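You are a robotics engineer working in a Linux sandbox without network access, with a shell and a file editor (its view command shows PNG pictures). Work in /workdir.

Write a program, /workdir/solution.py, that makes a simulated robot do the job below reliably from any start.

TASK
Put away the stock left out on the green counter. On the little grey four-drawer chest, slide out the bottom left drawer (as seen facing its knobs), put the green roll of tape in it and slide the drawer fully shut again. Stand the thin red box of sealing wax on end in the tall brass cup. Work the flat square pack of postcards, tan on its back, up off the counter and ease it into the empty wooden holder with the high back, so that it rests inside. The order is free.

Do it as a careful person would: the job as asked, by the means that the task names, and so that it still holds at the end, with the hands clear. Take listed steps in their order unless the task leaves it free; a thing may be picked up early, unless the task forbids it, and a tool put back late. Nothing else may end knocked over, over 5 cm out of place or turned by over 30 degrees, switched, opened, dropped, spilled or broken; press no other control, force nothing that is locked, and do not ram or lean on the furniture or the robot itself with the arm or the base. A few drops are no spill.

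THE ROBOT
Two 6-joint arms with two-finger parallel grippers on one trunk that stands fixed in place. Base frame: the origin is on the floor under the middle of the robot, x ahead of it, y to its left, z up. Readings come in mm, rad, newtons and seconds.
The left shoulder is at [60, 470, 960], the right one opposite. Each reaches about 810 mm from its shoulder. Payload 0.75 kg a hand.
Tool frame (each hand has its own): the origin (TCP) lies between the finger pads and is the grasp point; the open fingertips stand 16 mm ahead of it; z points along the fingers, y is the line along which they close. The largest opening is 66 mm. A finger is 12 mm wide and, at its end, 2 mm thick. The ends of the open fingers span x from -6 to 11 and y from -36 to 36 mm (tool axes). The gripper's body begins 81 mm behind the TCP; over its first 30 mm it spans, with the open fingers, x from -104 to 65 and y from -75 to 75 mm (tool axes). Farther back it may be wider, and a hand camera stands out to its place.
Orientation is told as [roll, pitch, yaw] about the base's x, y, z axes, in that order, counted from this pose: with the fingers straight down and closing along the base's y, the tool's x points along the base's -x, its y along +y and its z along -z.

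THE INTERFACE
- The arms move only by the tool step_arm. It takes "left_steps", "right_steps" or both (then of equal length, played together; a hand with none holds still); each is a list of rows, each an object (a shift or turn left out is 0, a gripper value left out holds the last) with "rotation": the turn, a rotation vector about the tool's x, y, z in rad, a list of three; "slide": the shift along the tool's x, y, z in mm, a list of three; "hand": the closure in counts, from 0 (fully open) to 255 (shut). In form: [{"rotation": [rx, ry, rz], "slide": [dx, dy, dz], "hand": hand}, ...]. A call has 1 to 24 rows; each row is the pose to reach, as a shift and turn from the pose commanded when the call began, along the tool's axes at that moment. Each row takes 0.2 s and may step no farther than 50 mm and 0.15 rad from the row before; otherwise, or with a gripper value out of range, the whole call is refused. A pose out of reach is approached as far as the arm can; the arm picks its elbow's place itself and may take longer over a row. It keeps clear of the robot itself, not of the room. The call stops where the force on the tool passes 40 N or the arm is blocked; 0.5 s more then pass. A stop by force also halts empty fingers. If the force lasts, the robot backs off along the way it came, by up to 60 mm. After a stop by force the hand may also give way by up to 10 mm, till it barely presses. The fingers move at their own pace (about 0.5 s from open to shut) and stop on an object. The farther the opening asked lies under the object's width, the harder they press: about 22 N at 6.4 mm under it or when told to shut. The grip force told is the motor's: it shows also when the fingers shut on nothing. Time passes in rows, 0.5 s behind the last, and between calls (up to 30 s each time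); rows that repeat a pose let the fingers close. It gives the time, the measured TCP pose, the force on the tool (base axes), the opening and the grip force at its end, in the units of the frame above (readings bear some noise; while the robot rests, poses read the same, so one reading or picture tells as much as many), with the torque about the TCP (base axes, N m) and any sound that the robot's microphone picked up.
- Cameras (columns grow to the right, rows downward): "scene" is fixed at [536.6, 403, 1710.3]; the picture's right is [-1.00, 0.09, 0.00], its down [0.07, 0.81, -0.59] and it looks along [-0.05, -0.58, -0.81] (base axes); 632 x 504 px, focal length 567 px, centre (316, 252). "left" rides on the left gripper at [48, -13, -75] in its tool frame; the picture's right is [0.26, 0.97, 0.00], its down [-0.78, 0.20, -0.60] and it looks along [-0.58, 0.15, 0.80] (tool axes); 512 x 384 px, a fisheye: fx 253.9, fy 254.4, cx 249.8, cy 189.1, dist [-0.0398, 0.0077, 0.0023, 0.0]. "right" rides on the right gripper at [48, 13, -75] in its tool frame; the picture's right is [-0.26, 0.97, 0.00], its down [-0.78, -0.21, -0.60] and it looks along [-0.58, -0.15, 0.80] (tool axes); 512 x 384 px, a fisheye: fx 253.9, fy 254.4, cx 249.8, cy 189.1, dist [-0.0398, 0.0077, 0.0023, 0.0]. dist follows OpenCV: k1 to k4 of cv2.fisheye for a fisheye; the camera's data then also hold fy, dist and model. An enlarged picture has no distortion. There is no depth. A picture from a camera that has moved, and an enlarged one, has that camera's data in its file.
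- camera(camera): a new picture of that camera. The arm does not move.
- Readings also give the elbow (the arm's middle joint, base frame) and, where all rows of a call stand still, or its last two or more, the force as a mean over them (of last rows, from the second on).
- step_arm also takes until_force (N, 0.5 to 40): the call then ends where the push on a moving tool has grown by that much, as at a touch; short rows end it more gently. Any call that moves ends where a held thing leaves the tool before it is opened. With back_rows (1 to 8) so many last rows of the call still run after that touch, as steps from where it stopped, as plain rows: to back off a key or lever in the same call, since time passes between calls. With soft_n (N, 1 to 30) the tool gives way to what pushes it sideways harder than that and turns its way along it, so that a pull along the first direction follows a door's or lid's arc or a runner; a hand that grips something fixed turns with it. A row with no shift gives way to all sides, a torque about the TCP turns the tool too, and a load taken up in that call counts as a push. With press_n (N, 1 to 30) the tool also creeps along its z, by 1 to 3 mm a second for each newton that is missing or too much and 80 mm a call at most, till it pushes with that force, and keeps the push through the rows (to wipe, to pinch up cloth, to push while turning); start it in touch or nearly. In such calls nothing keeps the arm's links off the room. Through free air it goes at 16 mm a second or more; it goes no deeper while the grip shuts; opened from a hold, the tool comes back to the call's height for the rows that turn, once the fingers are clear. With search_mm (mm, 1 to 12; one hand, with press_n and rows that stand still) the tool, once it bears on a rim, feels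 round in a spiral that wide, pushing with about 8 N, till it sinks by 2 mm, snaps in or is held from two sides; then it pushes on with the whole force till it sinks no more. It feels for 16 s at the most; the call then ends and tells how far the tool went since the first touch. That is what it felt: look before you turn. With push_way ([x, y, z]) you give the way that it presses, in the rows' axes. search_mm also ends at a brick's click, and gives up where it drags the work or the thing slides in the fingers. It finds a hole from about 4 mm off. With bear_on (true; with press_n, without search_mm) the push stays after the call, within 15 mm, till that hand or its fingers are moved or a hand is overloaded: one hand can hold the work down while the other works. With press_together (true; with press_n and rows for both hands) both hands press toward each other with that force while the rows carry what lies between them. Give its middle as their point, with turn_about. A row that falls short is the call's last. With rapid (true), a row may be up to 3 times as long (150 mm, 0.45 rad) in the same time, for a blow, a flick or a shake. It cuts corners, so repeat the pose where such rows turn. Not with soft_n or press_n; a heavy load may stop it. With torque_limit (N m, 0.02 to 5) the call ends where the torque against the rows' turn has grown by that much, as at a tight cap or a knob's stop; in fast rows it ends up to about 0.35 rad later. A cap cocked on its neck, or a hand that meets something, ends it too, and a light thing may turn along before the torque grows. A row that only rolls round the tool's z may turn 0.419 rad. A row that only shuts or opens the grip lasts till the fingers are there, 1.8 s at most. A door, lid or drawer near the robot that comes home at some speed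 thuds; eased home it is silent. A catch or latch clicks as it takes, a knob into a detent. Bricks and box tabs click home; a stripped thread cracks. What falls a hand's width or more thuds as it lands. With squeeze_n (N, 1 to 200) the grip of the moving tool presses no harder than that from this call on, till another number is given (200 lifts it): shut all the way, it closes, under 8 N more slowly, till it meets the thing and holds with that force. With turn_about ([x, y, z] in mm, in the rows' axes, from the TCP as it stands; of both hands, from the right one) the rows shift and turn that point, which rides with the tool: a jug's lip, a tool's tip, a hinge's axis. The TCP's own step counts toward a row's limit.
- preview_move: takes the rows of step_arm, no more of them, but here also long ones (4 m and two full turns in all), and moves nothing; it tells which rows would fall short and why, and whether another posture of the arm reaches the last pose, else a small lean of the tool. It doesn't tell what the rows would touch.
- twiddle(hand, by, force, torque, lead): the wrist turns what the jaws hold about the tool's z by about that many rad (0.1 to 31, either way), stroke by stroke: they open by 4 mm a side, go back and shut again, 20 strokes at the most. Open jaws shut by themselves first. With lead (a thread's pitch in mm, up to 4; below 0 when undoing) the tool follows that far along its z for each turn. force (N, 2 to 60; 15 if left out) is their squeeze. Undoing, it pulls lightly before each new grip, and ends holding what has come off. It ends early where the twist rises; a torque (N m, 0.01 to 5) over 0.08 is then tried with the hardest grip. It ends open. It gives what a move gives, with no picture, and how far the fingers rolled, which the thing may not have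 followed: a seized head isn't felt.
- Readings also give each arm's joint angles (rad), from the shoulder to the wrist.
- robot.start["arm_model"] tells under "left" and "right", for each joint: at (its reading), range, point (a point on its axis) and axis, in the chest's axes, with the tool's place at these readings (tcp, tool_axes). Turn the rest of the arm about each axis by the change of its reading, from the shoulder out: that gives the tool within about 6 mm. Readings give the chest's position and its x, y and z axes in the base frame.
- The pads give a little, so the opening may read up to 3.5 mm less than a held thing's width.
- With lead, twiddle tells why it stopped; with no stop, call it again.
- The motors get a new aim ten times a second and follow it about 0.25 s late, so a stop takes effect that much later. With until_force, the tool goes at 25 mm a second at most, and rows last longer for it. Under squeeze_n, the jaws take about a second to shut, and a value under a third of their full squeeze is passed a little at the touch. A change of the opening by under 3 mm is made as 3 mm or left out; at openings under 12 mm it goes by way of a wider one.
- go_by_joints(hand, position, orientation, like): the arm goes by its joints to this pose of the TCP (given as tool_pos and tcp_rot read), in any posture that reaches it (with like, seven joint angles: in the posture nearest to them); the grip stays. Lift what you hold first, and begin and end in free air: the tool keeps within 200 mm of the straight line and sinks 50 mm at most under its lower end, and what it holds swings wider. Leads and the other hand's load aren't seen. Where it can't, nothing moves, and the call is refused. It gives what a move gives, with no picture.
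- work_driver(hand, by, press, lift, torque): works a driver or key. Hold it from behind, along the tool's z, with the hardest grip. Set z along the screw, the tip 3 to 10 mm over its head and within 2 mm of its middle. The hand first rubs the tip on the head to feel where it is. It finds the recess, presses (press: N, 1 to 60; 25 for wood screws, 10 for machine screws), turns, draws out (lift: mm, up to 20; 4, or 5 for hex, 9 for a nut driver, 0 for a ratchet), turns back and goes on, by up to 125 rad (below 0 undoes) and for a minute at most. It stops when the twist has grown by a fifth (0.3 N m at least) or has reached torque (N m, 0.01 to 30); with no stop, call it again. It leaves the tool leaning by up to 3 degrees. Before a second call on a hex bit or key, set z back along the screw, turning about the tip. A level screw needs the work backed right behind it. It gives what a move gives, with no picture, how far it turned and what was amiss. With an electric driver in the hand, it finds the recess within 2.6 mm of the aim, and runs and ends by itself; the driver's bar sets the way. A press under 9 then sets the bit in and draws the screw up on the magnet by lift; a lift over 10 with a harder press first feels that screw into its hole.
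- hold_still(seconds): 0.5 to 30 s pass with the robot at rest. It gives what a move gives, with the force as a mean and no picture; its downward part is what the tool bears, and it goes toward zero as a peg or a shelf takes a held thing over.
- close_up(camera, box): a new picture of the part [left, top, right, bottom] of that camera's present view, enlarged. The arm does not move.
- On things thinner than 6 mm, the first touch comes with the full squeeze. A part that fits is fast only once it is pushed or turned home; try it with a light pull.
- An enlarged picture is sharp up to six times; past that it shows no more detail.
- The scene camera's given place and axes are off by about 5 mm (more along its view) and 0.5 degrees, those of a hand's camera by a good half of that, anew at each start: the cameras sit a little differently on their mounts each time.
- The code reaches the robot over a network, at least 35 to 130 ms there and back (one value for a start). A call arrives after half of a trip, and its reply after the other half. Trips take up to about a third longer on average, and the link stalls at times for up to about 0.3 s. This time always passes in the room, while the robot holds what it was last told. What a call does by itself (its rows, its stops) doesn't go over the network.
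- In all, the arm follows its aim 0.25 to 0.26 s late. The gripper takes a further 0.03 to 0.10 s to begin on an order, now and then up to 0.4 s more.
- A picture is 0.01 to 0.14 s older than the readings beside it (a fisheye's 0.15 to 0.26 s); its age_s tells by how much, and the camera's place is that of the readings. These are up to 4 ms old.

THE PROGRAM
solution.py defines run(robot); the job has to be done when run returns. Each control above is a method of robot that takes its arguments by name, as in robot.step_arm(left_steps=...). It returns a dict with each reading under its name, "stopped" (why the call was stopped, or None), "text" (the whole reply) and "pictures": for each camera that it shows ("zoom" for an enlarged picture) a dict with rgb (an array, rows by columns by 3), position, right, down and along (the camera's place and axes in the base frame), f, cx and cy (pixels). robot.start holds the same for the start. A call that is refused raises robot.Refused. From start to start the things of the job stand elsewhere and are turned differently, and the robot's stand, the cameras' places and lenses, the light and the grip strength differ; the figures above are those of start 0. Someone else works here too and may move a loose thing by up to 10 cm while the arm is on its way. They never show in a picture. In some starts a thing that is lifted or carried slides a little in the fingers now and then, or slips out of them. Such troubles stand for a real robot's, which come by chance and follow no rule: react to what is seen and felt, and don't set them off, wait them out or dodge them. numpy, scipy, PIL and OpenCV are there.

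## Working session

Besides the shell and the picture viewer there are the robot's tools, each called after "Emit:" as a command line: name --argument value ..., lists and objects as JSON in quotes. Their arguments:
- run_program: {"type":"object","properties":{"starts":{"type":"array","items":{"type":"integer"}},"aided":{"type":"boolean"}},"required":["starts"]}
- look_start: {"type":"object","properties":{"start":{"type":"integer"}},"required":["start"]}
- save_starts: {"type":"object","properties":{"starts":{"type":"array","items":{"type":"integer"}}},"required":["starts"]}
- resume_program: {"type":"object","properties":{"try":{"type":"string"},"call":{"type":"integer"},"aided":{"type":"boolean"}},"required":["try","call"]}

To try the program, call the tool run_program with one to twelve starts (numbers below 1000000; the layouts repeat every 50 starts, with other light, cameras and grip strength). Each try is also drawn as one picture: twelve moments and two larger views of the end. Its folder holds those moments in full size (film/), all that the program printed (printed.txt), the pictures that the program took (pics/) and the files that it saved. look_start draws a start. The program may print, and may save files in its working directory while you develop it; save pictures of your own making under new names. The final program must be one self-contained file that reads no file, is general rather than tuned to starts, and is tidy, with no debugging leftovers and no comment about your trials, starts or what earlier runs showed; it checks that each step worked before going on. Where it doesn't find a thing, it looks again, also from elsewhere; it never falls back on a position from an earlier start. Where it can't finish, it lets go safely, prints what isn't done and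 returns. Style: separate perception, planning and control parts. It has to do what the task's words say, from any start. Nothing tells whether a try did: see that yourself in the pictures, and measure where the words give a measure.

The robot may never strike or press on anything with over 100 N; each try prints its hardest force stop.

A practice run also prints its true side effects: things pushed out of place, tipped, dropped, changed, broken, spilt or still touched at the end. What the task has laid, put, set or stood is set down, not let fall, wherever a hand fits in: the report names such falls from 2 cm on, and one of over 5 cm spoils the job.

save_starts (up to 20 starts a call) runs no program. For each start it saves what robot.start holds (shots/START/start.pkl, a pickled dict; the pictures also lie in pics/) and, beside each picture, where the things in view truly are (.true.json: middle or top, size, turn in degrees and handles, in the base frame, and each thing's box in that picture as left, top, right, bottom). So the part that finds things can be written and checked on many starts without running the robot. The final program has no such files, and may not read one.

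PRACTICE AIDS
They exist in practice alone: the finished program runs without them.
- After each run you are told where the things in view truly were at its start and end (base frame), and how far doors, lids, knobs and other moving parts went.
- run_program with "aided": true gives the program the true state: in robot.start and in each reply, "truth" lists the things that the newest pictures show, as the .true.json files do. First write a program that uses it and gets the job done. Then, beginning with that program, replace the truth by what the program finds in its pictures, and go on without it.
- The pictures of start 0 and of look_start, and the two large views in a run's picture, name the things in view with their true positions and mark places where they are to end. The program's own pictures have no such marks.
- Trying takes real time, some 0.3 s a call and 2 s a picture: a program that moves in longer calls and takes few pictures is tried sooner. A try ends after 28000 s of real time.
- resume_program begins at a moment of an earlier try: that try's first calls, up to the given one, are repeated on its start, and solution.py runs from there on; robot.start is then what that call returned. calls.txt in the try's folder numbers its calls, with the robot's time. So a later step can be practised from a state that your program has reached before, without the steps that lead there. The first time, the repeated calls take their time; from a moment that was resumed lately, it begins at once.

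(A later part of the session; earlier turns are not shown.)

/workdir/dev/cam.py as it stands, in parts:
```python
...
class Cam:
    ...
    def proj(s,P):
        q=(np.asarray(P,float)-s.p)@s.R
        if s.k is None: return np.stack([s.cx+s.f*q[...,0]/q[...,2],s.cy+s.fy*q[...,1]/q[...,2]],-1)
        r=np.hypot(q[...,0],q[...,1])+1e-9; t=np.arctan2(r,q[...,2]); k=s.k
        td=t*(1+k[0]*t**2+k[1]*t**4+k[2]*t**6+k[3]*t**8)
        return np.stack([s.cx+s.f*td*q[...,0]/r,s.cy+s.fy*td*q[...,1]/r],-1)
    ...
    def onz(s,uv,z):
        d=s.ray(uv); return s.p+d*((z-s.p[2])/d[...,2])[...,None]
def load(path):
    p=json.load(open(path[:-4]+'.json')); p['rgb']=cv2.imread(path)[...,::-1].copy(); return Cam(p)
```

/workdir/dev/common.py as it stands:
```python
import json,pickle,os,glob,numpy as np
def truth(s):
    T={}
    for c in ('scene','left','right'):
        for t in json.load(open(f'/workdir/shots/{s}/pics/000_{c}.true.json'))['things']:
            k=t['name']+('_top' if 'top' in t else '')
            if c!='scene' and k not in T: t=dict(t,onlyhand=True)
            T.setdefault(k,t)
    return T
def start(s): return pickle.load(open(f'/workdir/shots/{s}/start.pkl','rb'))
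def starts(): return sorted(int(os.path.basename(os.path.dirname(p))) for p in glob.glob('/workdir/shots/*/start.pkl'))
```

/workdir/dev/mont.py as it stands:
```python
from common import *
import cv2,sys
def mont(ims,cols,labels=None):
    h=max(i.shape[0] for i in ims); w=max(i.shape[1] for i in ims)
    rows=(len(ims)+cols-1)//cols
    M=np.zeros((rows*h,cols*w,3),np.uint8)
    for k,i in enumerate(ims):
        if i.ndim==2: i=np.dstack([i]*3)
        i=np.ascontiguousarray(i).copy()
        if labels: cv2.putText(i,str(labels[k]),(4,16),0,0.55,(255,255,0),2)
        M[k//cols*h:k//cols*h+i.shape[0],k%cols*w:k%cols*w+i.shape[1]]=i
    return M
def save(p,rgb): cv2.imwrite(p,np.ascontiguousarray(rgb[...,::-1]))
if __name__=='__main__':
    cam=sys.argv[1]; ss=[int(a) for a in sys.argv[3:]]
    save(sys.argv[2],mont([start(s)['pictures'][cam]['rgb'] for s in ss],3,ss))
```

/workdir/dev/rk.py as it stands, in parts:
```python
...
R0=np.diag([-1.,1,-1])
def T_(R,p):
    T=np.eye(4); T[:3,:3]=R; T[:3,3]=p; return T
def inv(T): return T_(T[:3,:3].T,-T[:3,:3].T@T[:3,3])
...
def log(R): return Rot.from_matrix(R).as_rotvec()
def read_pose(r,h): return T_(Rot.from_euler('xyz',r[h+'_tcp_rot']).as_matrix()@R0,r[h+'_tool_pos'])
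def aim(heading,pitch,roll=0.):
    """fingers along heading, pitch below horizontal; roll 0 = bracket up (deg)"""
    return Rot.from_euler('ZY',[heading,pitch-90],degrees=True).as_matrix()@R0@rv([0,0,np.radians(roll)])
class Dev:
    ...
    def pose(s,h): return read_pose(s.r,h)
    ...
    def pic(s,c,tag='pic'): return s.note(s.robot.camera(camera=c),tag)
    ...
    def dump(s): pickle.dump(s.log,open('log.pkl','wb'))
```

View /tmp/a.png

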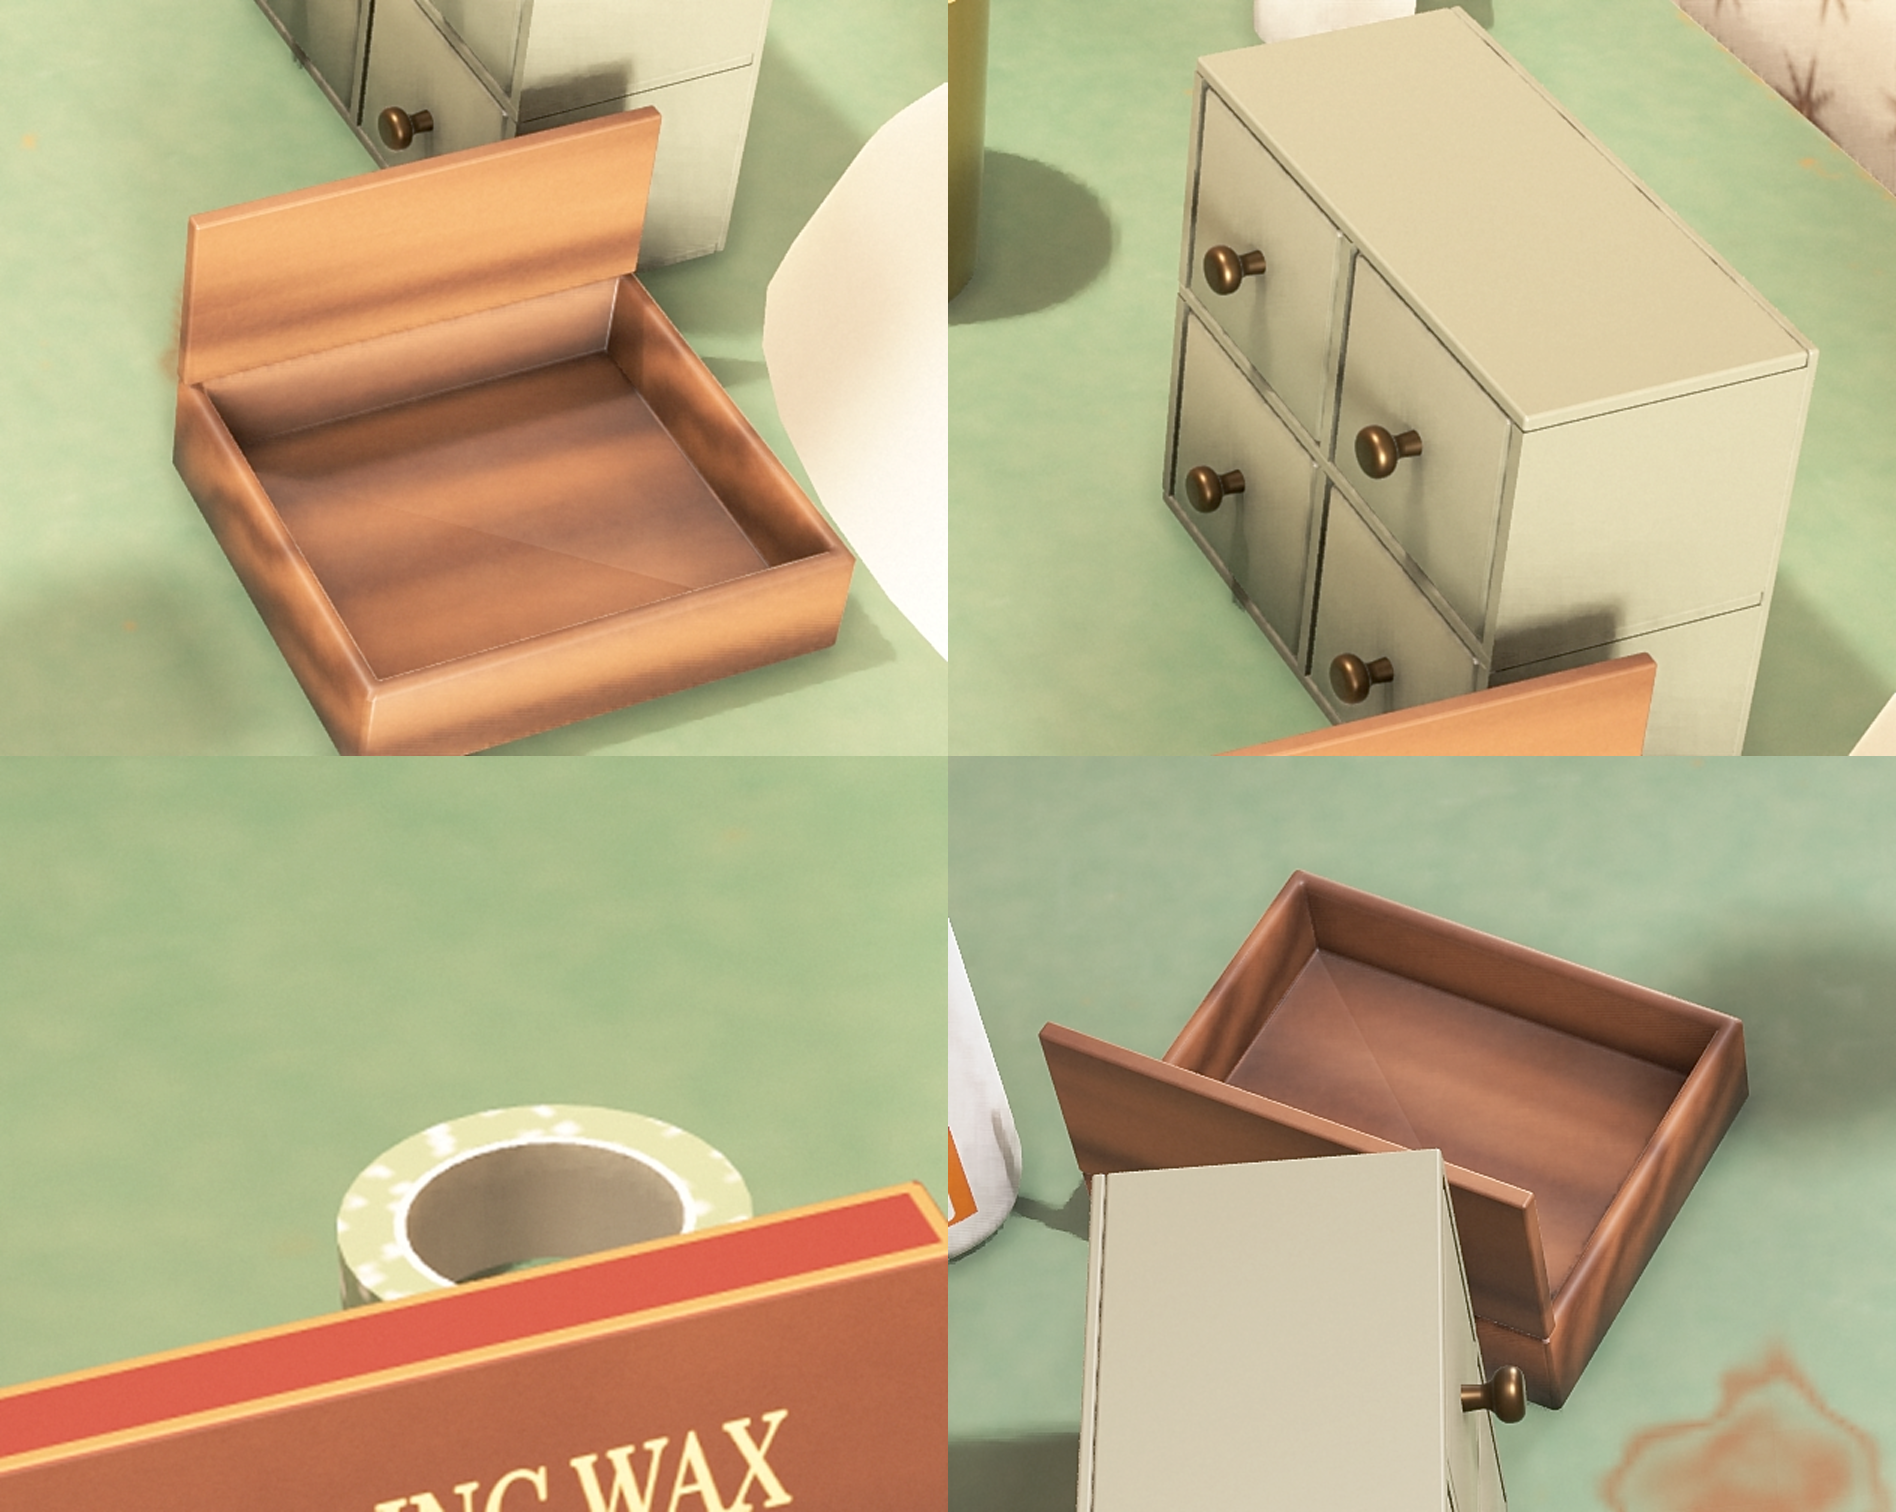

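```bash
cd /workdir/dev; python3 - <<'E'
from cam import *
from scipy.optimize import least_squares
def place(P,x,y,a):
    c,s=np.cos(a),np.sin(a); P=np.array(P,float)
    return np.stack([x+c*P[:,0]-s*P[:,1],y+s*P[:,0]+c*P[:,1],860+P[:,2]],1)
c8=load('../runs/005_start8/pics/002_zoom.png'); c0=load('../runs/004_start0/pics/001_zoom.png')
def res(v):
    h,w,t,lean,H,fl=v[:6]; A,B=62.5,52.5
    P8=[(-A,B-t+lean,H),(-A,B+lean,H),(A,B-t+lean,H),(A,B+lean,H),(-A,-B,h),(A,-B,h),(A,-B,0),(-A,B,0),(-A+w,-B+w,h),(A-w,-B+w,h),(-A+w,B-w,h),(A-w,B-w,h),(A-w,B-w,fl)]
    u8=np.array([(192,222),(190,213),(661,115),(655,106),(370,697),(855,558),(836,645),(173,462),(378,680),(835,549),(200,385),(619,277),(606,350)])/1.5
    P0=[(A,B+lean,H),(A,B-t+lean,H),(-A,B+lean,H),(-A,B-t+lean,H),(A,-B,h),(-A,-B,h),(-A,-B,0),(-A,B,0),(A-w,-B+w,fl),(-A+w,-B+w,h),(-A,B,h)]
    u0=(np.array([(1038,1035),(1046,1022),(1524,1208),(1534,1193),(1297,869),(1744,1018),(1750,1098),(1561,1410),(1319,949),(1718,1032),(1549,1343)])-[948,756])/1.5
    q8=place(P8,*v[6:9]); q0=place(P0,*v[9:12]); q8[:,2]+=v[12]; q0[:,2]+=v[13]
    return np.r_[(c8.proj(q8)-u8).ravel(),(c0.proj(q0)-u0).ravel()]
r=least_squares(res,[34,6,5,0,82,5,575,-220,0,631,-246,-0.5,0,0]); print(r.x.round(2),np.abs(r.fun).max())
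c=load('../runs/005_start8/pics/003_zoom.png')
def res(v):
    kx,kb,ky,k1,k2=v[4:]
    P=[(-36,78,135),(-36,-78,135),(36,-78,135),(36,78,135),(-36,78,0),(kx,ky,k2),(kx,-ky,k2),(kx,ky,k1),(kx,-ky,k1),(kb,ky,k2),(kb,-ky,k2),(kb,ky,k1),(kb,-ky,k1)]
    u=(np.array([(1199,60),(1526,420),(1818,350),(1457,8),(1163,497),(1221,270),(1376,452),(1204,489),(1350,678),(1261,261),(1416,442),(1239,479),(1387,668)])-[948,0])/1.5
    q=place(P,*v[:3]); q[:,2]+=v[3]
    return (c.proj(q)-u).ravel()
r=least_squares(res,[650,-70,0,0,-46,-36,38,35,100]); print(r.x.round(2),np.abs(r.fun).max(), 'knob dia',50/1.5/c.f*np.linalg.norm(c.p-[604,-108,960]),'stem',22/1.5/c.f*np.linalg.norm(c.p-[604,-108,960]))
c=load('../runs/005_start8/pics/004_zoom.png')
for a,b in (((337,1225),(752,1205)),((405,1225),(686,1210))):
    print(np.linalg.norm(c.onz((np.array(a)-[0,756])/1.5,875)-c.onz((np.array(b)-[0,756])/1.5,875)))
E
```

```text
[ 3.0210e+01  4.2900e+00  3.7400e+00 -1.0000e-01  8.3600e+01  3.9800e+00
  5.7963e+02 -2.3079e+02 -2.0000e-02  6.3739e+02 -2.4534e+02 -4.9000e-01
 -8.9500e+00 -5.3800e+00] 3.963786103547932
[ 6.6029e+02 -7.1510e+01  1.0000e-02 -1.6200e+01 -4.6810e+01 -3.6600e+01
  3.8120e+01  3.3650e+01  1.0103e+02] 3.9371654836530183 knob dia 11.324148828079412 stem 4.982625484354941
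43.28719145066675
29.30919425302456
```

```bash
cd /workdir/dev; cat >> rk.py <<'E'

SIG={'right':1,'left':-1}
def rot(ax,a):
    a=np.asarray(a,float); c,s=np.cos(a),np.sin(a); R=np.zeros(a.shape+(3,3)); i,j=(ax+1)%3,(ax+2)%3
    R[...,ax,ax]=1; R[...,i,i]=c; R[...,j,j]=c; R[...,j,i]=s; R[...,i,j]=-s; return R
TOOL=np.array([[0,0,1],[0,1,0],[-1,0,0.]])
LO=np.array([-3.054,-1.815,0.035,-3.054,-1.83,-3.054]); HI=np.array([3.054,1.2217,3.106,3.054,2.199,3.054])
LT=199.8
def joints(r,h):
    q=np.array(r[h+'_joint angles'])[[0,1,3,4,5,6]]; q[[0,3,5]]*=SIG[h]; return q
def chain(q,h):
    q=np.asarray(q,float); S=np.array([60,-470.*SIG[h],960])
    A=rot(2,q[...,0]); U=A@rot(1,q[...,1]); E=S+U@[60,0,300.]
    F=U@rot(1,q[...,2]-np.pi/2); W=E+F@[300.,0,0]
    F4=F@rot(0,q[...,3]); F5=F4@rot(1,q[...,4]); R=F5@rot(0,q[...,5])@TOOL
    return S,E,W,R,W+R[...,2]*LT,(A,U,F,F4,F5)
def fk(q,h):
    c=chain(q,h); return T_(c[3],c[4])
def jac(q,h):
    S,E,W,R,P,(A,U,F,F4,F5)=chain(q,h)
    ax=[A[:,2],A[:,1],A[:,1],F[:,0],F4[:,1],F5[:,0]]; pt=[S,S,E,W,W,W]
    return np.array([np.r_[np.cross(a,P-p),a] for a,p in zip(ax,pt)]).T
def ik(T,h,near=None):
    d=T[:3,3]-T[:3,2]*LT-[60,-470.*SIG[h],960]; r=np.hypot(d[0],d[1]); L1=np.hypot(60,300); D=np.hypot(r,d[2])
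    c=(D*D-L1*L1-9e4)/(600*L1)
    if abs(c)>1: return None
    b=np.arccos(c); off=np.arctan2(60,300)
    q=np.zeros(6); q[0]=np.arctan2(d[1],d[0]); q[2]=b+off
    q[1]=np.arctan2(r,d[2])-np.arctan2(300*np.sin(b),L1+300*np.cos(b))-off
    G=(rot(2,q[0])@rot(1,q[1]+q[2]-np.pi/2)).T@T[:3,:3]@TOOL.T
    q[4]=np.arccos(np.clip(G[0,0],-1,1)); q[3]=np.arctan2(G[1,0],-G[2,0]); q[5]=np.arctan2(G[0,1],G[0,2])
    return q
E
python3 - <<'E'
from rk import *
L=pickle.load(open('../runs/005_start8/log.pkl','rb'))
np.set_printoptions(precision=3,suppress=True,linewidth=150)
for e in L[::5]:
    for h in ('left','right'):
        q=joints(e['r'],h); T=read_pose(e['r'],h); D=inv(T)@fk(q,h)
        print(h,D[:3,3],log(D[:3,:3]),ik(T,h)-q)
E
```

```text
left [ 0.151 -0.447 -0.23 ] [ 0.001  0.001 -0.   ] [ 0.    -0.001  0.003  0.001 -0.001  0.001]
right [-0.128  0.586 -0.294] [-0.001 -0.    -0.001] [-0.    -0.002  0.004 -0.    -0.001  0.001]
left [-0.325 -0.026  0.251] [0.    0.002 0.002] [-0.001 -0.002  0.001  0.001 -0.001 -0.003]
right [-0.015  0.393  0.18 ] [ 0.001  0.001 -0.001] [-0.    -0.002  0.002 -0.    -0.001  0.001]
left [-0.203 -0.326 -0.069] [0.001 0.001 0.002] [ 0.001 -0.001  0.001  0.001 -0.001 -0.001]
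right [-0.065  0.263  0.125] [ 0.001 -0.     0.001] [-0.    -0.002  0.003 -0.001 -0.002  0.   ]
left [-0.163 -0.473  0.381] [0.    0.003 0.002] [ 0.001 -0.003  0.001  0.001 -0.001 -0.001]
right [ 0.211 -0.306  0.753] [ 0.001  0.    -0.001] [ 0.001 -0.002  0.001 -0.001  0.001  0.002]
left [-0.172 -0.494  0.118] [0.    0.002 0.002] [ 0.001 -0.002  0.001  0.001 -0.001 -0.001]
right [0.463 0.096 0.604] [-0.     0.001 -0.001] [ 0.001 -0.002  0.002  0.     0.001  0.001]
left [-0.315 -0.41  -0.02 ] [0.    0.001 0.002] [ 0.001 -0.002  0.002  0.    -0.001 -0.001]
right [-0.039 -0.065  0.516] [0.001 0.002 0.001] [ 0.001 -0.002  0.003 -0.003 -0.001  0.001]
left [-0.506  0.133  0.108] [-0.     0.001 -0.   ] [-0.001 -0.002  0.002  0.    -0.    -0.001]
right [-0.513  0.041  0.015] [0.    0.001 0.002] [ 0.001 -0.001  0.003 -0.002 -0.001  0.001]
left [-0.363  0.151 -0.241] [ 0. -0. -0.] [-0.001 -0.001  0.002  0.    -0.001 -0.001]
right [ 0.134 -0.359  0.991] [ 0.002  0.002 -0.002] [ 0.002 -0.003  0.003 -0.003 -0.001  0.005]
left [-0.473  0.092 -0.121] [ 0. -0. -0.] [-0.001 -0.001  0.002  0.    -0.    -0.001]
right [-0.234  0.848 -0.075] [-0.002 -0.    -0.001] [-0.    -0.001  0.003 -0.002  0.001  0.003]
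left [-0.413 -0.128  0.074] [ 0. -0. -0.] [-0.    -0.001  0.001  0.     0.     0.   ]
right [ 0.169 -0.298  0.658] [ 0.001  0.001 -0.   ] [ 0.001 -0.002  0.003 -0.001 -0.001  0.001]
```

```bash
cd /workdir/dev; cat > /tmp/v.py <<'E'
import sys; sys.path.insert(0,'/workdir/dev')
from cam import *
import itertools
B={'till':((-285,385,0),(90,720,105)),'disp':((10,400,100),(90,690,215)),'shade':((-240,-520,300),(-80,-360,456)),'lampbase':((-30,-525,0),(138,-355,35)),'lamparm':((-100,-460,30),(138,-420,456)),'spray':((75,-210,0),(186,-150,270)),'twine':((120,-110,0),(200,-30,70)),'roll':((95,255,0),(145,305,57)),'top':((-320,-600,0),(230,800,0))}
ims=[]
for s in (1,2,8,10):
    c=Cam(start(s)['pictures']['scene']); im=cv2.resize(c.rgb,None,fx=1.5,fy=1.5)
    ch=truth(s)['small drawer chest']['centre']; o=np.array([ch[0],ch[1],860])
    for k,(a,b) in B.items():
        C=np.array(list(itertools.product(*zip(a,b))))+o
        u=(c.proj(C)*1.5).astype(int)
        for i in range(8):
            for j in (1,2,4):
                if not i&j: cv2.line(im,tuple(u[i]),tuple(u[i|j]),(0,0,255),1)
    ims.append(im)
save('/tmp/a.png',mont(ims,2))
E
python3 /tmp/v.py
```

```text
(no output)
```

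View /tmp/a.png

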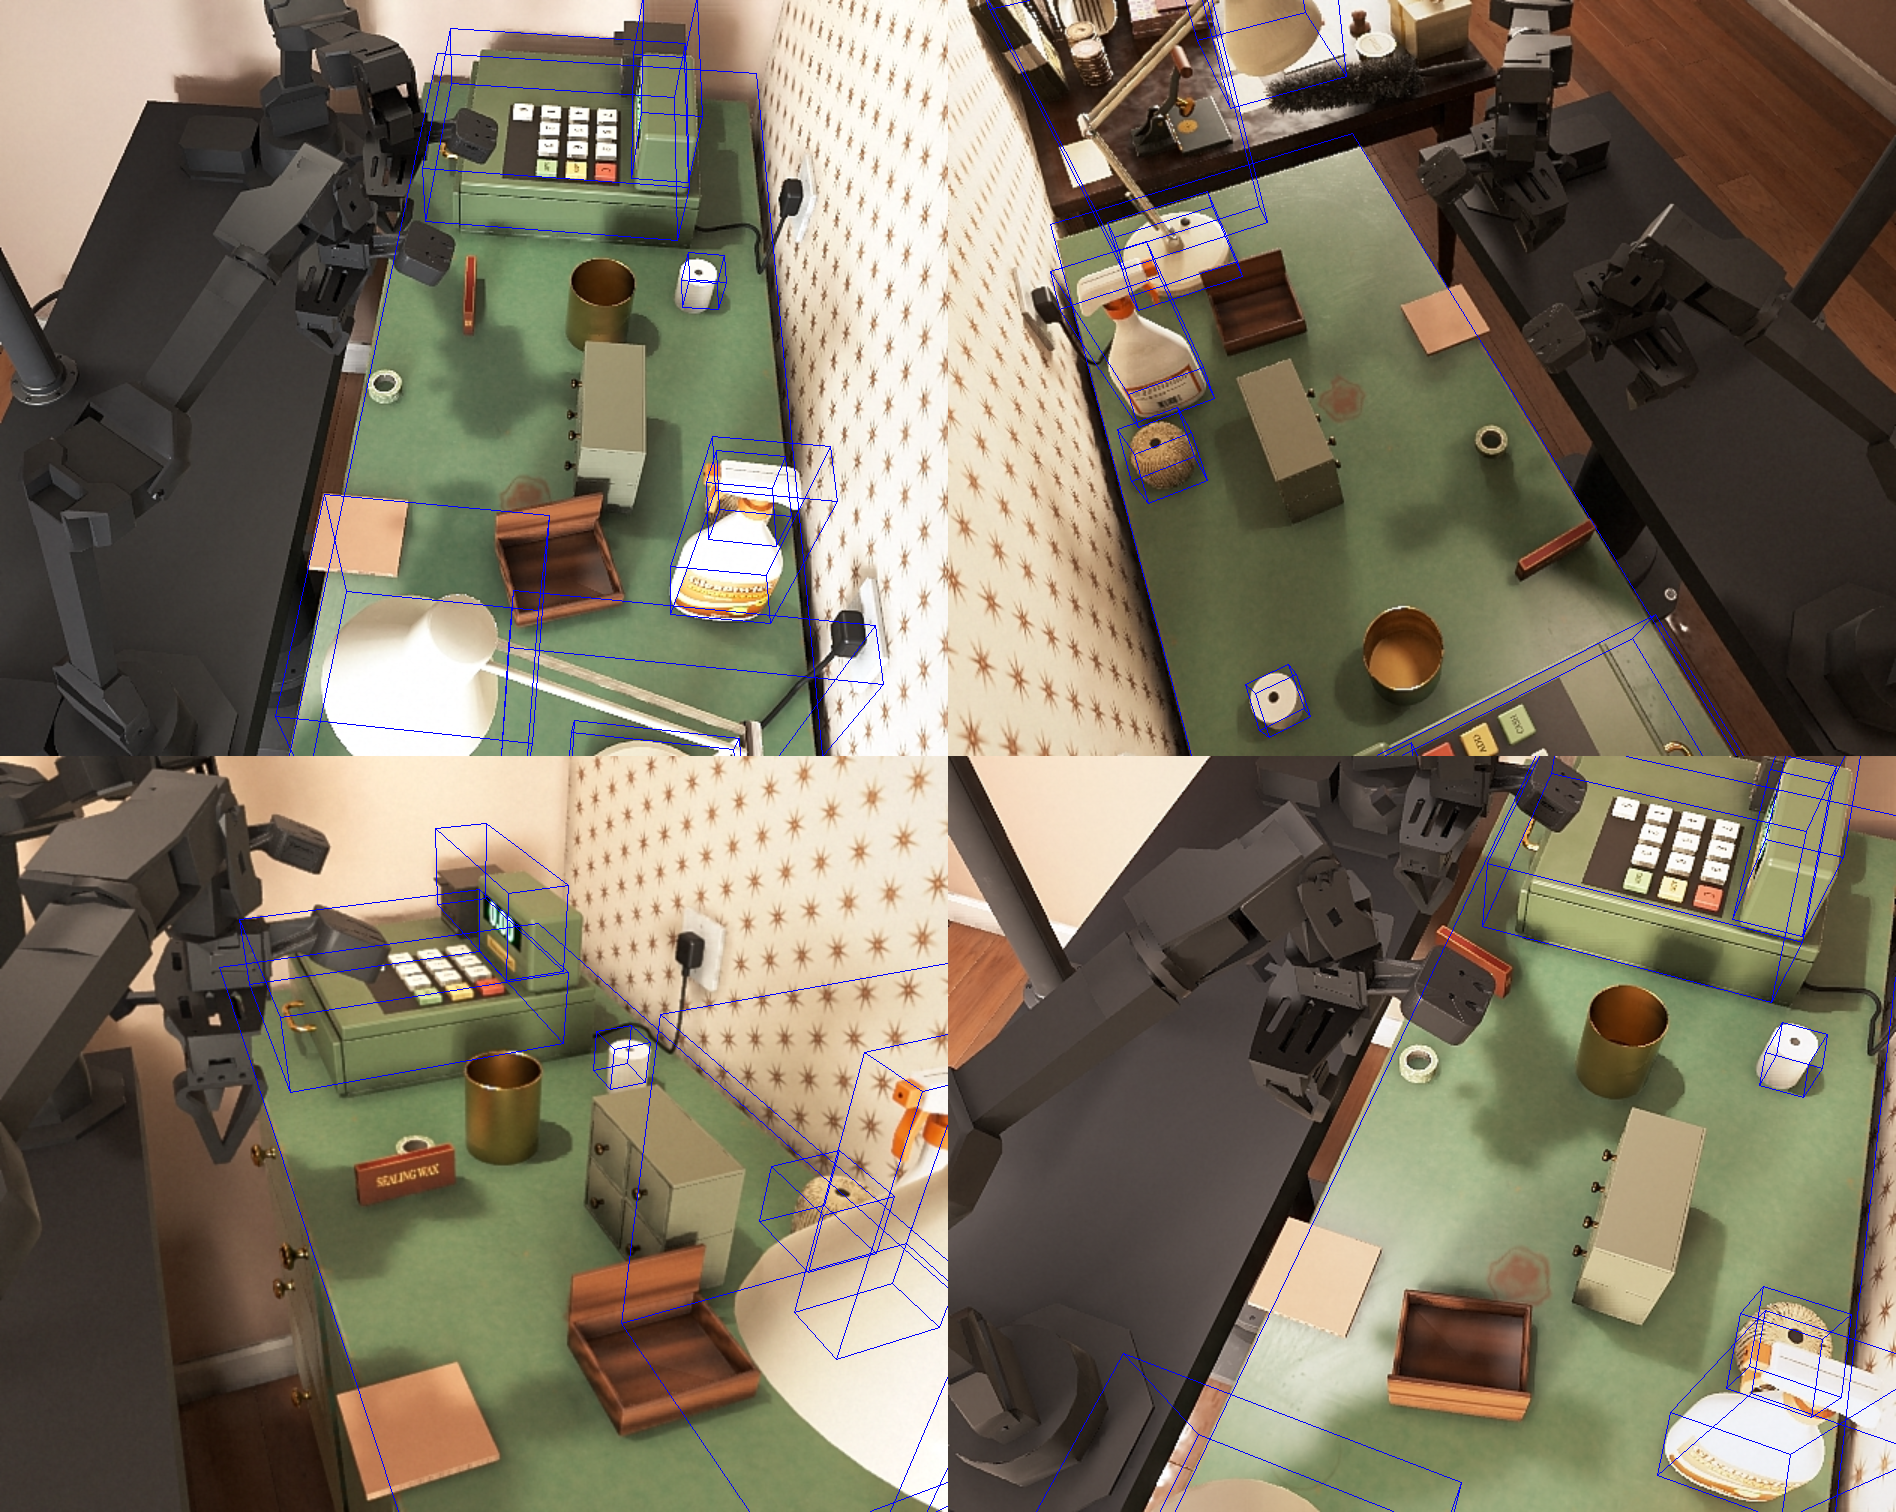

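```bash
cd /workdir/dev; cat >> rk.py <<'E'

def hand_spheres(gap,h):
    g=gap/2; S=[]
    for s in (1,-1):
        S+=[(2.5,s*(g+1),12,5),(2.5,s*(g+5),-5,10),(0,s*(g+9),-25,16),(14,s*(g+13),-48,17),(-14,s*(g+13),-48,17),(0,s*(g+12),-70,18)]
    S+=[(0,y,-97,26) for y in (-55,-28,0,28,55)]
    S+=[(-45,0,-115,20),(-82,0,-107,33),(50,13*SIG[h],-90,22),(0,0,-135,32),(0,0,-170,35),(0,0,-200,42)]
    return np.array(S,float)
def spheres(q,h,gap=66):
    q=np.atleast_2d(q); S,E,W,R,P,_=chain(q,h); hs=hand_spheres(gap,h)
    C=[P[:,None]+np.einsum('nij,kj->nki',R,hs[:,:3])]; r=[hs[:,3]]
    t=np.linspace(0,0.85,7)[None,:,None]; C.append(E[:,None]*(1-t)+W[:,None]*t); r.append(np.array([50]+[38]*6))
    t=np.linspace(0.3,0.85,4)[None,:,None]; C.append(S*(1-t)+E[:,None]*t); r.append(np.full(4,42))
    return np.concatenate(C,1),np.concatenate(r)
def obstacles(tr,skip=()):
    ch=tr['small drawer chest']['centre']; o=np.array([ch[0],ch[1],860.]); O=[]
    for a,b in (((-255,378,0),(122,730,115)),((10,400,100),(115,700,215)),((-240,-520,300),(-80,-360,456)),((-30,-525,0),(138,-355,35)),((-100,-460,30),(138,-420,456)),((75,-210,0),(186,-150,270)),((120,-110,0),(200,-30,70)),((95,255,0),(145,305,57)),((-320,-580,-800),(230,800,0)),((235,-900,-100),(400,900,900))):
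        a=np.array(a)+o; b=np.array(b)+o; O.append((T_(np.eye(3),(a+b)/2),(b-a)/2))
    O.append((T_(np.eye(3),[-20,0,783]),np.array([200,600,50.])))
    O.append((T_(np.eye(3),[-110,0,1200]),np.array([40,40,400.])))
    for k,half in (('small drawer chest',(78,52,68)),('washi tape roll',(22,22,8)),('sealing wax box',(7,54,23)),('brass cup',(43,43,50)),('postcard box',(63,53,41)),('postcard pack',(50,53,4))):
        if k in skip or k not in tr: continue
        O.append((T_(rot(2,np.radians(tr[k]['yaw'])),tr[k]['centre']),np.array(half,float)))
    return O
def clearance(q,h,O,gap=66,other=None):
    C,r=spheres(q,h,gap); d=np.full(len(C),1e9)
    for T,half in O:
        e=np.abs((C-T[:3,3])@T[:3,:3])-half
        d=np.minimum(d,(np.linalg.norm(np.maximum(e,0),axis=-1)+np.minimum(e.max(-1),0)-r).min(1))
    if other is not None:
        C2,r2=other; d=np.minimum(d,(np.linalg.norm(C[:,:,None]-C2[0][None,None],axis=-1)-r[:,None]-r2).min((1,2)))
    return d
def inlim(q,m=0.06): return q is not None and (q>LO+m).all() and (q<HI-m).all() and q[2]>0.45 and q[4]>0.25
def plan(q0,q1,h,O,other,need=30,rng=np.random.default_rng(0)):
    def line(a,b): return np.linspace(a,b,max(2,int(np.abs(b-a).max()/0.04)+2))
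    need=min(need,clearance(np.array([q0,q1]),h,O,other=other).min()-3)
    def ok(a,b): return clearance(line(a,b),h,O,other=other).min()>need
    if ok(q0,q1): return [q1]
    for k in range(400):
        v=q0+(q1-q0)*rng.uniform(0,1)+rng.normal(size=6)*0.3+[0,-0.3,0,0,0,0]
        if inlim(v) and ok(q0,v) and ok(v,q1): return [v,q1]
class Dev2(Dev):
    def __init__(s,robot):
        s.C={}; super().__init__(robot)
    def note(s,r,tag):
        super().note(r,tag); s.log[-1]['C']={k:v.copy() for k,v in s.C.items()}; return r
    def sync(s,h,T=None):
        T=s.pose(h) if T is None else T
        s.C[h]=T
        return s.note(s.robot.go_by_joints(hand=h,position=T[:3,3].tolist(),orientation=Rot.from_matrix(T[:3,:3]@R0).as_euler('xyz').tolist(),like=s.r[h+'_joint angles']),'sync')
    def send(s,h,Ts,hand=None,tag='move',**kw):
        for i in range(0,len(Ts),24):
            Ci=inv(s.C[h]); rows=[]
            for T in Ts[i:i+24]:
                D=Ci@T; rows.append({'slide':D[:3,3].tolist(),'rotation':log(D[:3,:3]).tolist()})
                if hand is not None: rows[-1]['hand']=int(hand)
            s.C[h]=Ts[i:i+24][-1]
            r=s.note(s.robot.step_arm(**{h+'_steps':rows},**kw),tag)
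            if r['stopped'] or 'out of reach' in r['text']: print('!',r['stopped'],[l for l in r['text'].split('\n') if 'reach' in l]); break
        return r
    def jmove(s,h,qs,hold=0,step=35,**kw):
        Ts=[]; a=ik(s.C[h],h)
        for b in qs:
            Q=np.linspace(a,b,50); c=chain(Q,h)
            dl=np.maximum(np.linalg.norm(np.diff(c[4],axis=0),axis=1)/step,np.linalg.norm(Rot.from_matrix(c[3][:-1].transpose(0,2,1)@c[3][1:]).as_rotvec(),axis=1)/0.13)
            n=max(1,int(np.ceil(dl.max()*49)))
            Ts+=[fk(a+(b-a)*k/n,h) for k in range(1,n+1)]; a=b
        return s.send(h,Ts+[Ts[-1]]*hold,**kw)
    def travel(s,h,q,skip=(),**kw):
        o='left' if h=='right' else 'right'
        p=plan(joints(s.r,h),q,h,obstacles(s.truth,skip),spheres(joints(s.r,o),o))
        if p is None: return None
        return s.jmove(h,p,**kw)
E
cd ..; cat > solution.py <<'E'
import sys; sys.path.insert(0,'/workdir/dev')
from rk import *
def run(robot):
    d=Dev2(robot); rng=np.random.default_rng(1)
    home={h:ik(T_(aim(20*SIG[h],80),[230,-300*SIG[h],1100]),h) for h in SIG}
    home['right']=ik(T_(aim(40,85),[170,-330,1100]),'right')
    try:
        for h in SIG: d.sync(h)
        d.pic('left'); d.pic('right'); d.pic('scene')
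        for h in SIG: d.travel(h,home[h])
        d.pic('scene')
        ch=np.array(d.truth['small drawer chest']['centre'])
        for h in ('right','left'):
            n=0
            while n<22:
                P=[rng.uniform(ch[0]-340,ch[0]-40),ch[1]+(rng.uniform(-250,150) if h=='right' else rng.uniform(50,320)),rng.uniform(900,1080)]
                T=T_(aim(rng.uniform(-40,60)*SIG[h],rng.uniform(30,100),rng.choice([0,0,90,-90])),P); q=ik(T,h)
                if not inlim(q,0.1) or clearance(q,h,obstacles(d.truth))[0]<40: continue
                view=T[:3,:3]@[-.58,0,.8]; v=ch-(T@[48,0,-75,1])[:3]
                if view@v/np.linalg.norm(v)<0.8: continue
                if d.travel(h,q) is None: continue
                n+=1; d.pic(h,'cal')
                if n%2: continue
                for k in range(2):
                    d.jmove(h,[q+rng.choice([-1,1],6)*[.025,.025,.03,.08,.08,.08]],tag='small'); d.jmove(h,[q],tag='small'); d.pic(h,'cal')
                if n%6==0:
                    for k in list(range(1,6))+list(range(4,-6,-1)): d.jmove(h,[q+k*np.array([.005,.005,-.005,.01,.01,.01])],tag='creep')
                    d.note(robot.hold_still(seconds=2),'hold')
            d.travel(h,home[h])
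    finally: d.dump()
E
```

```text
(no output)
```

Emit:
run_program --starts '[8,14]' --aided true

```text
start 8: the program ran to its end; ended at 314 s after 328 calls; force stops 0; side effects: none; picture: runs/006_start8/film.png
truly, at the start (base frame, mm): third small drawer middle [647.0, -32.0, 888.0], slid to 0.0 (shut 0.0, open 50.0); washi tape roll middle [473.0, 156.0, 867.0], turned -156.0 degrees; third small drawer tray top [647.0, -32.0, 868.0], turned -90.0 degrees; sealing wax box middle [445.0, 97.0, 883.0], turned -88.0 degrees; postcard pack middle [362.0, -209.0, 863.0], turned -90.0 degrees; postcard box top [575.0, -220.0, 865.0], turned -1.0 degrees; brass cup middle [575.0, 146.0, 910.0], turned -40.0 degrees; cash key middle [551.0, 347.0, 965.0], slid to -0.0 (shut 0.0, open 3.0); postcard box middle [575.0, -220.0, 901.0], turned -1.0 degrees; second small drawer middle [647.0, -108.0, 953.0], slid to 0.0 (shut 0.0, open 50.0); three key middle [551.0, 392.0, 965.0], slid to -0.0 (shut 0.0, open 3.0); add key middle [593.0, 347.0, 965.0], slid to -0.0 (shut 0.0, open 3.0); first small drawer middle [647.0, -32.0, 953.0], slid to 0.0 (shut 0.0, open 50.0); small drawer chest middle [650.0, -70.0, 927.0], turned -90.0 degrees
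truly, at the end (base frame, mm): third small drawer middle [647.0, -32.0, 888.0], slid to 0.0 (shut 0.0, open 50.0); washi tape roll middle [473.0, 156.0, 867.0], turned -156.0 degrees; third small drawer tray top [647.0, -32.0, 868.0], turned -90.0 degrees; sealing wax box middle [445.0, 97.0, 883.0], turned -88.0 degrees; brass cup top [575.0, 146.0, 864.0], turned -40.0 degrees; postcard pack middle [432.0, -257.0, 863.0], turned -89.0 degrees; postcard box top [575.0, -220.0, 865.0], turned -1.0 degrees; cash key middle [551.0, 347.0, 965.0], slid to -0.0 (shut 0.0, open 3.0); zero key middle [509.0, 470.0, 965.0], slid to -0.0 (shut 0.0, open 3.0); three key middle [551.0, 392.0, 965.0], slid to -0.0 (shut 0.0, open 3.0); two key middle [551.0, 431.0, 965.0], slid to -0.0 (shut 0.0, open 3.0); one key middle [551.0, 470.0, 965.0], slid to -0.0 (shut 0.0, open 3.0); add key middle [593.0, 347.0, 965.0], slid to -0.0 (shut 0.0, open 3.0); six key middle [593.0, 392.0, 965.0], slid to -0.0 (shut 0.0, open 3.0); cash drawer middle [533.0, 469.0, 889.0], slid to 0.0 (shut 0.0, open 170.0); five key middle [593.0, 431.0, 965.0], slid to -0.0 (shut 0.0, open 3.0)
truly, parts that move: third small drawer slides from 0 (shut) to 50 (open) mm: 0 at the start, 0 to 0 on the way, 0 at the end; cash key slides from 0 (shut) to 3 (open) mm: -0 at the start, -0 to -0 on the way, -0 at the end; second small drawer slides from 0 (shut) to 50 (open) mm: 0 at the start, 0 to 0 on the way, 0 at the end; three key slides from 0 (shut) to 3 (open) mm: -0 at the start, -0 to -0 on the way, -0 at the end; add key slides from 0 (shut) to 3 (open) mm: -0 at the start, -0 to -0 on the way, -0 at the end; first small drawer slides from 0 (shut) to 50 (open) mm: 0 at the start, 0 to 0 on the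 way, 0 at the end; zero key slides from 0 (shut) to 3 (open) mm: -0 at the start, -0 to -0 on the way, -0 at the end; two key slides from 0 (shut) to 3 (open) mm: -0 at the start, -0 to -0 on the way, -0 at the end

start 14: the program ran to its end; ended at 297 s after 327 calls; force stops 0; side effects: none; picture: runs/006_start14/film.png
truly, at the start (base frame, mm): third small drawer middle [597.0, -32.0, 888.0], slid to 0.0 (shut 0.0, open 50.0); washi tape roll middle [438.0, 75.0, 867.0], turned 44.0 degrees; sealing wax box middle [335.0, 90.0, 883.0], turned -24.0 degrees; brass cup top [615.0, 167.0, 864.0], turned 22.0 degrees; postcard pack middle [312.0, -209.0, 863.0], turned -90.0 degrees; postcard box top [491.0, -266.0, 865.0], turned -46.0 degrees; postcard box middle [491.0, -266.0, 901.0], turned -46.0 degrees; second small drawer middle [597.0, -108.0, 953.0], slid to 0.0 (shut 0.0, open 50.0); first small drawer middle [597.0, -32.0, 953.0], slid to 0.0 (shut 0.0, open 50.0); cash key middle [501.0, 347.0, 965.0], slid to -0.0 (shut 0.0, open 3.0); small drawer chest middle [600.0, -70.0, 927.0], turned -90.0 degrees; fourth small drawer middle [597.0, -108.0, 888.0], slid to 0.0 (shut 0.0, open 50.0); spray bottle trigger middle [693.0, -250.0, 1085.0], turned to -0.0 degrees (shut 0.0, open 20.0); add key middle [543.0, 347.0, 965.0], slid to -0.0 (shut 0.0, open 3.0); brass cup middle [615.0, 167.0, 910.0], turned 22.0 degrees; clear key middle [585.0, 347.0, 965.0], slid to -0.0 (shut 0.0, open 3.0)
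truly, at the end (base frame, mm): third small drawer middle [597.0, -32.0, 888.0], slid to 0.0 (shut 0.0, open 50.0); washi tape roll middle [438.0, 75.0, 867.0], turned 44.0 degrees; third small drawer tray top [597.0, -32.0, 868.0], turned -90.0 degrees; sealing wax box middle [335.0, 90.0, 883.0], turned -24.0 degrees; brass cup top [615.0, 167.0, 864.0], turned 22.0 degrees; postcard pack middle [312.0, -209.0, 863.0], turned -90.0 degrees; postcard box top [491.0, -266.0, 865.0], turned -46.0 degrees; cash key middle [501.0, 347.0, 965.0], slid to -0.0 (shut 0.0, open 3.0); add key middle [543.0, 347.0, 965.0], slid to -0.0 (shut 0.0, open 3.0); six key middle [543.0, 392.0, 965.0], slid to -0.0 (shut 0.0, open 3.0); cash drawer middle [483.0, 469.0, 889.0], slid to 0.0 (shut 0.0, open 170.0); clear key middle [585.0, 347.0, 965.0], slid to -0.0 (shut 0.0, open 3.0); nine key middle [585.0, 392.0, 965.0], slid to -0.0 (shut 0.0, open 3.0); postcard box middle [491.0, -266.0, 901.0], turned -46.0 degrees; cash register middle [550.0, 470.0, 960.0], turned -90.0 degrees; brass cup middle [615.0, 167.0, 910.0], turned 22.0 degrees
truly, parts that move: third small drawer slides from 0 (shut) to 50 (open) mm: 0 at the start, 0 to 0 on the way, 0 at the end; second small drawer slides from 0 (shut) to 50 (open) mm: 0 at the start, 0 to 0 on the way, 0 at the end; first small drawer slides from 0 (shut) to 50 (open) mm: 0 at the start, 0 to 0 on the way, 0 at the end; cash key slides from 0 (shut) to 3 (open) mm: -0 at the start, -0 to -0 on the way, -0 at the end; fourth small drawer slides from 0 (shut) to 50 (open) mm: 0 at the start, 0 to 0 on the way, 0 at the end; spray bottle trigger turns from 0 (shut) to 20 (open) degrees: -0 at the start, -0 to -0 on the way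, -0 at the end; add key slides from 0 (shut) to 3 (open) mm: -0 at the start, -0 to -0 on the way, -0 at the end; clear key slides from 0 (shut) to 3 (open) mm: -0 at the start, -0 to -0 on the way, -0 at the end
```

```bash
cd /workdir/dev; python3 - <<'E'
from rk import *
np.set_printoptions(precision=1,suppress=True,linewidth=170)
for s in (8,14):
    L=pickle.load(open(f'../runs/006_start{s}/log.pkl','rb'))
    pk=None
    for i,e in enumerate(L):
        for t in e['truth'] or []:
            if t['name']=='postcard pack' and t['centre']!=pk: pk=t['centre']; print('pack',i,e['r']['clock'],pk,e['r']['right_tool_pos'])
    print(L[1]['text'][:200].replace('\n','|'))
    for h in SIG:
        E=[];Sg=[];Q=[];Tq=[]
        for i in range(4,len(L)):
            e=L[i]
            if e['tag']!='small' or np.allclose(e['C'][h],L[i-1]['C'][h]): continue
            qc=ik(e['C'][h],h); q=ik(read_pose(e['r'],h),h); E.append(qc-q); Sg.append(np.sign(qc-ik(L[i-1]['C'][h],h))); Q.append(q)
            Tq.append(jac(q,h).T@np.r_[np.array(e['r'][h+'_ft_force'])/1000,e['r'][h+'_wrist_torque']])
        E=np.array(E)*1000;Sg=np.array(Sg);Tq=np.array(Tq)
        print(s,h,'pos mean',np.array([E[Sg[:,j]>0,j].mean() for j in range(6)]),'sd',np.array([E[Sg[:,j]>0,j].std() for j in range(6)]),'neg',np.array([E[Sg[:,j]<0,j].mean() for j in range(6)]),np.array([E[Sg[:,j]<0,j].std() for j in range(6)]))
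        print('  tau/err',np.array([np.polyfit(E[:,j]/1000,Tq[:,j],1)[0] for j in range(6)]),'corr',np.array([100*np.corrcoef(E[:,j],Tq[:,j])[0,1] for j in range(6)]))
    n=0
    for i,e in enumerate(L):
        if e['tag'] in('creep','hold') and n<16 and s==8:
            h='right'; n+=1; qc=ik(e['C'][h],h); q=ik(read_pose(e['r'],h),h)
            if n==1: q0=qc
            print(e['tag'],(qc-q0)*1000,(q-q0)*1000)
E
```

```text
pack 0 0.0 [362.0, -209.0, 863.0] [263.0, -122.1, 1128.1]
pack 16 14.5 [373.0, -216.0, 864.0] [425.7, -243.5, 934.7]
pack 17 15.2 [432.0, -257.0, 863.0] [431.1, -240.2, 937.3]
clock: 0.8|left_tool_pos: [272.9, 98.3, 1127.3]|left_tcp_rot: [0.009, 0.007, -0.002]|left_ft_force: [4.5, -9.4, 6.7]|left_wrist_torque: [0.24, 0.03, 0.04]|left_opening: 66.0|left_grip_force: 0.1|left_
8 right pos mean [ 2.9 -9.7  4.3  2.3  3.7  6.8] sd [1.7 8.4 6.2 5.9 4.2 7.9] neg [ -3.3 -34.8 -14.1  -8.1  -6.5  -2.7] [1.9 8.6 7.2 8.7 5.3 7.5]
  tau/err [ -40.5  -60.5 -252.7   -3.9   31.2   -0.4] corr [-17.2 -37.5 -75.8 -10.    9.   -5.1]
8 left pos mean [ 2.4 -7.4 -0.7  5.   5.8  5.7] sd [1.9 6.  7.2 3.1 5.2 4.5] neg [ -2.5 -32.5 -15.5  -4.5  -4.7  -4.2] [1.6 6.4 6.2 3.4 4.4 3.4]
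  tau/err [ -52.2  -51.7 -253.9    0.1   29.8   -1.6] corr [-19.4 -34.1 -70.5   0.3   8.9 -22.4]
creep [0. 0. 0. 0. 0. 0.] [-0.9 12.9  6.4 -4.7 -1.9 -0.2]
creep [ 5.  5. -5. 10. 10. 10.] [ 2.   9.3 22.4  7.8 -5.1  5.4]
creep [ 10.  10. -10.  20.  20.  20.] [  7.5  26.1 -13.3  17.3  27.   15.3]
creep [ 15.  15. -15.  30.  30.  30.] [13.  22.4  4.3 27.4 21.1 23.9]
creep [ 20.  20. -20.  40.  40.  40.] [ 19.1  41.  -30.9  36.2  51.3  43.9]
creep [ 15.  15. -15.  30.  30.  30.] [ 18.2  38.9 -12.   30.6  33.1  29.9]
creep [ 10.  10. -10.  20.  20.  20.] [13.7 33.3 17.1 21.2  6.8 23.6]
creep [ 5.  5. -5. 10. 10. 10.] [ 8.7 35.4 11.2 12.   7.7 16.6]
creep [0. 0. 0. 0. 0. 0.] [ 2.2 35.1 -6.2  2.4  8.7 -0.7]
creep [ -5.  -5.   5. -10. -10. -10.] [-1.5 33.2 -5.5 -9.1  2.4 -6.8]
creep [-10. -10.  10. -20. -20. -20.] [ -8.3  33.4   2.1 -15.5 -12.2 -14.7]
creep [-15. -15.  15. -30. -30. -30.] [-12.9  29.2  23.1 -29.  -32.6 -30.5]
creep [-20. -20.  20. -40. -40. -40.] [-17.3  25.4  30.7 -38.3 -43.  -38.1]
creep [-25. -25.  25. -50. -50. -50.] [-22.5  24.   29.5 -48.4 -46.8 -44.8]
creep [-30. -30.  30. -60. -60. -60.] [-28.1  23.1  27.8 -57.5 -47.2 -61.9]
hold [-30. -30.  30. -60. -60. -60.] [-29.5  19.9  26.9 -57.9 -50.7 -63.3]
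pack 0 0.0 [312.0, -209.0, 863.0] [308.7, -174.2, 1128.5]
clock: 0.8|left_tool_pos: [276.0, 90.9, 1127.9]|left_tcp_rot: [0.012, 0.005, -0.002]|left_ft_force: [-5.3, 10.7, -10.1]|left_wrist_torque: [-0.31, -0.1, -0.04]|left_opening: 66.1|left_grip_force: 0.1|
14 right pos mean [ 1.6 -5.9  2.7  3.3  5.   4.1] sd [4.4 6.4 6.4 5.  5.4 8.3] neg [ -4.1 -29.5 -15.6  -9.4 -10.6  -4.4] [3.5 7.2 8.5 5.6 5.2 6.3]
  tau/err [ -13.2  -43.2 -226.5  -23.6   35.     0.2] corr [ -5.  -34.4 -76.5 -36.5  15.6   2.7]
14 left pos mean [ 3.4 -7.1  0.9  6.9  3.4  5.1] sd [2.6 5.5 8.6 6.6 4.6 5.7] neg [ -1.6 -31.5 -13.3  -3.4  -7.6  -7. ] [2.7 5.4 6.  4.  6.  5.4]
  tau/err [ -51.7 -100.7 -151.2  -12.6   19.4   -3.7] corr [-30.4 -63.7 -54.2 -24.4   9.4 -40.3]
```

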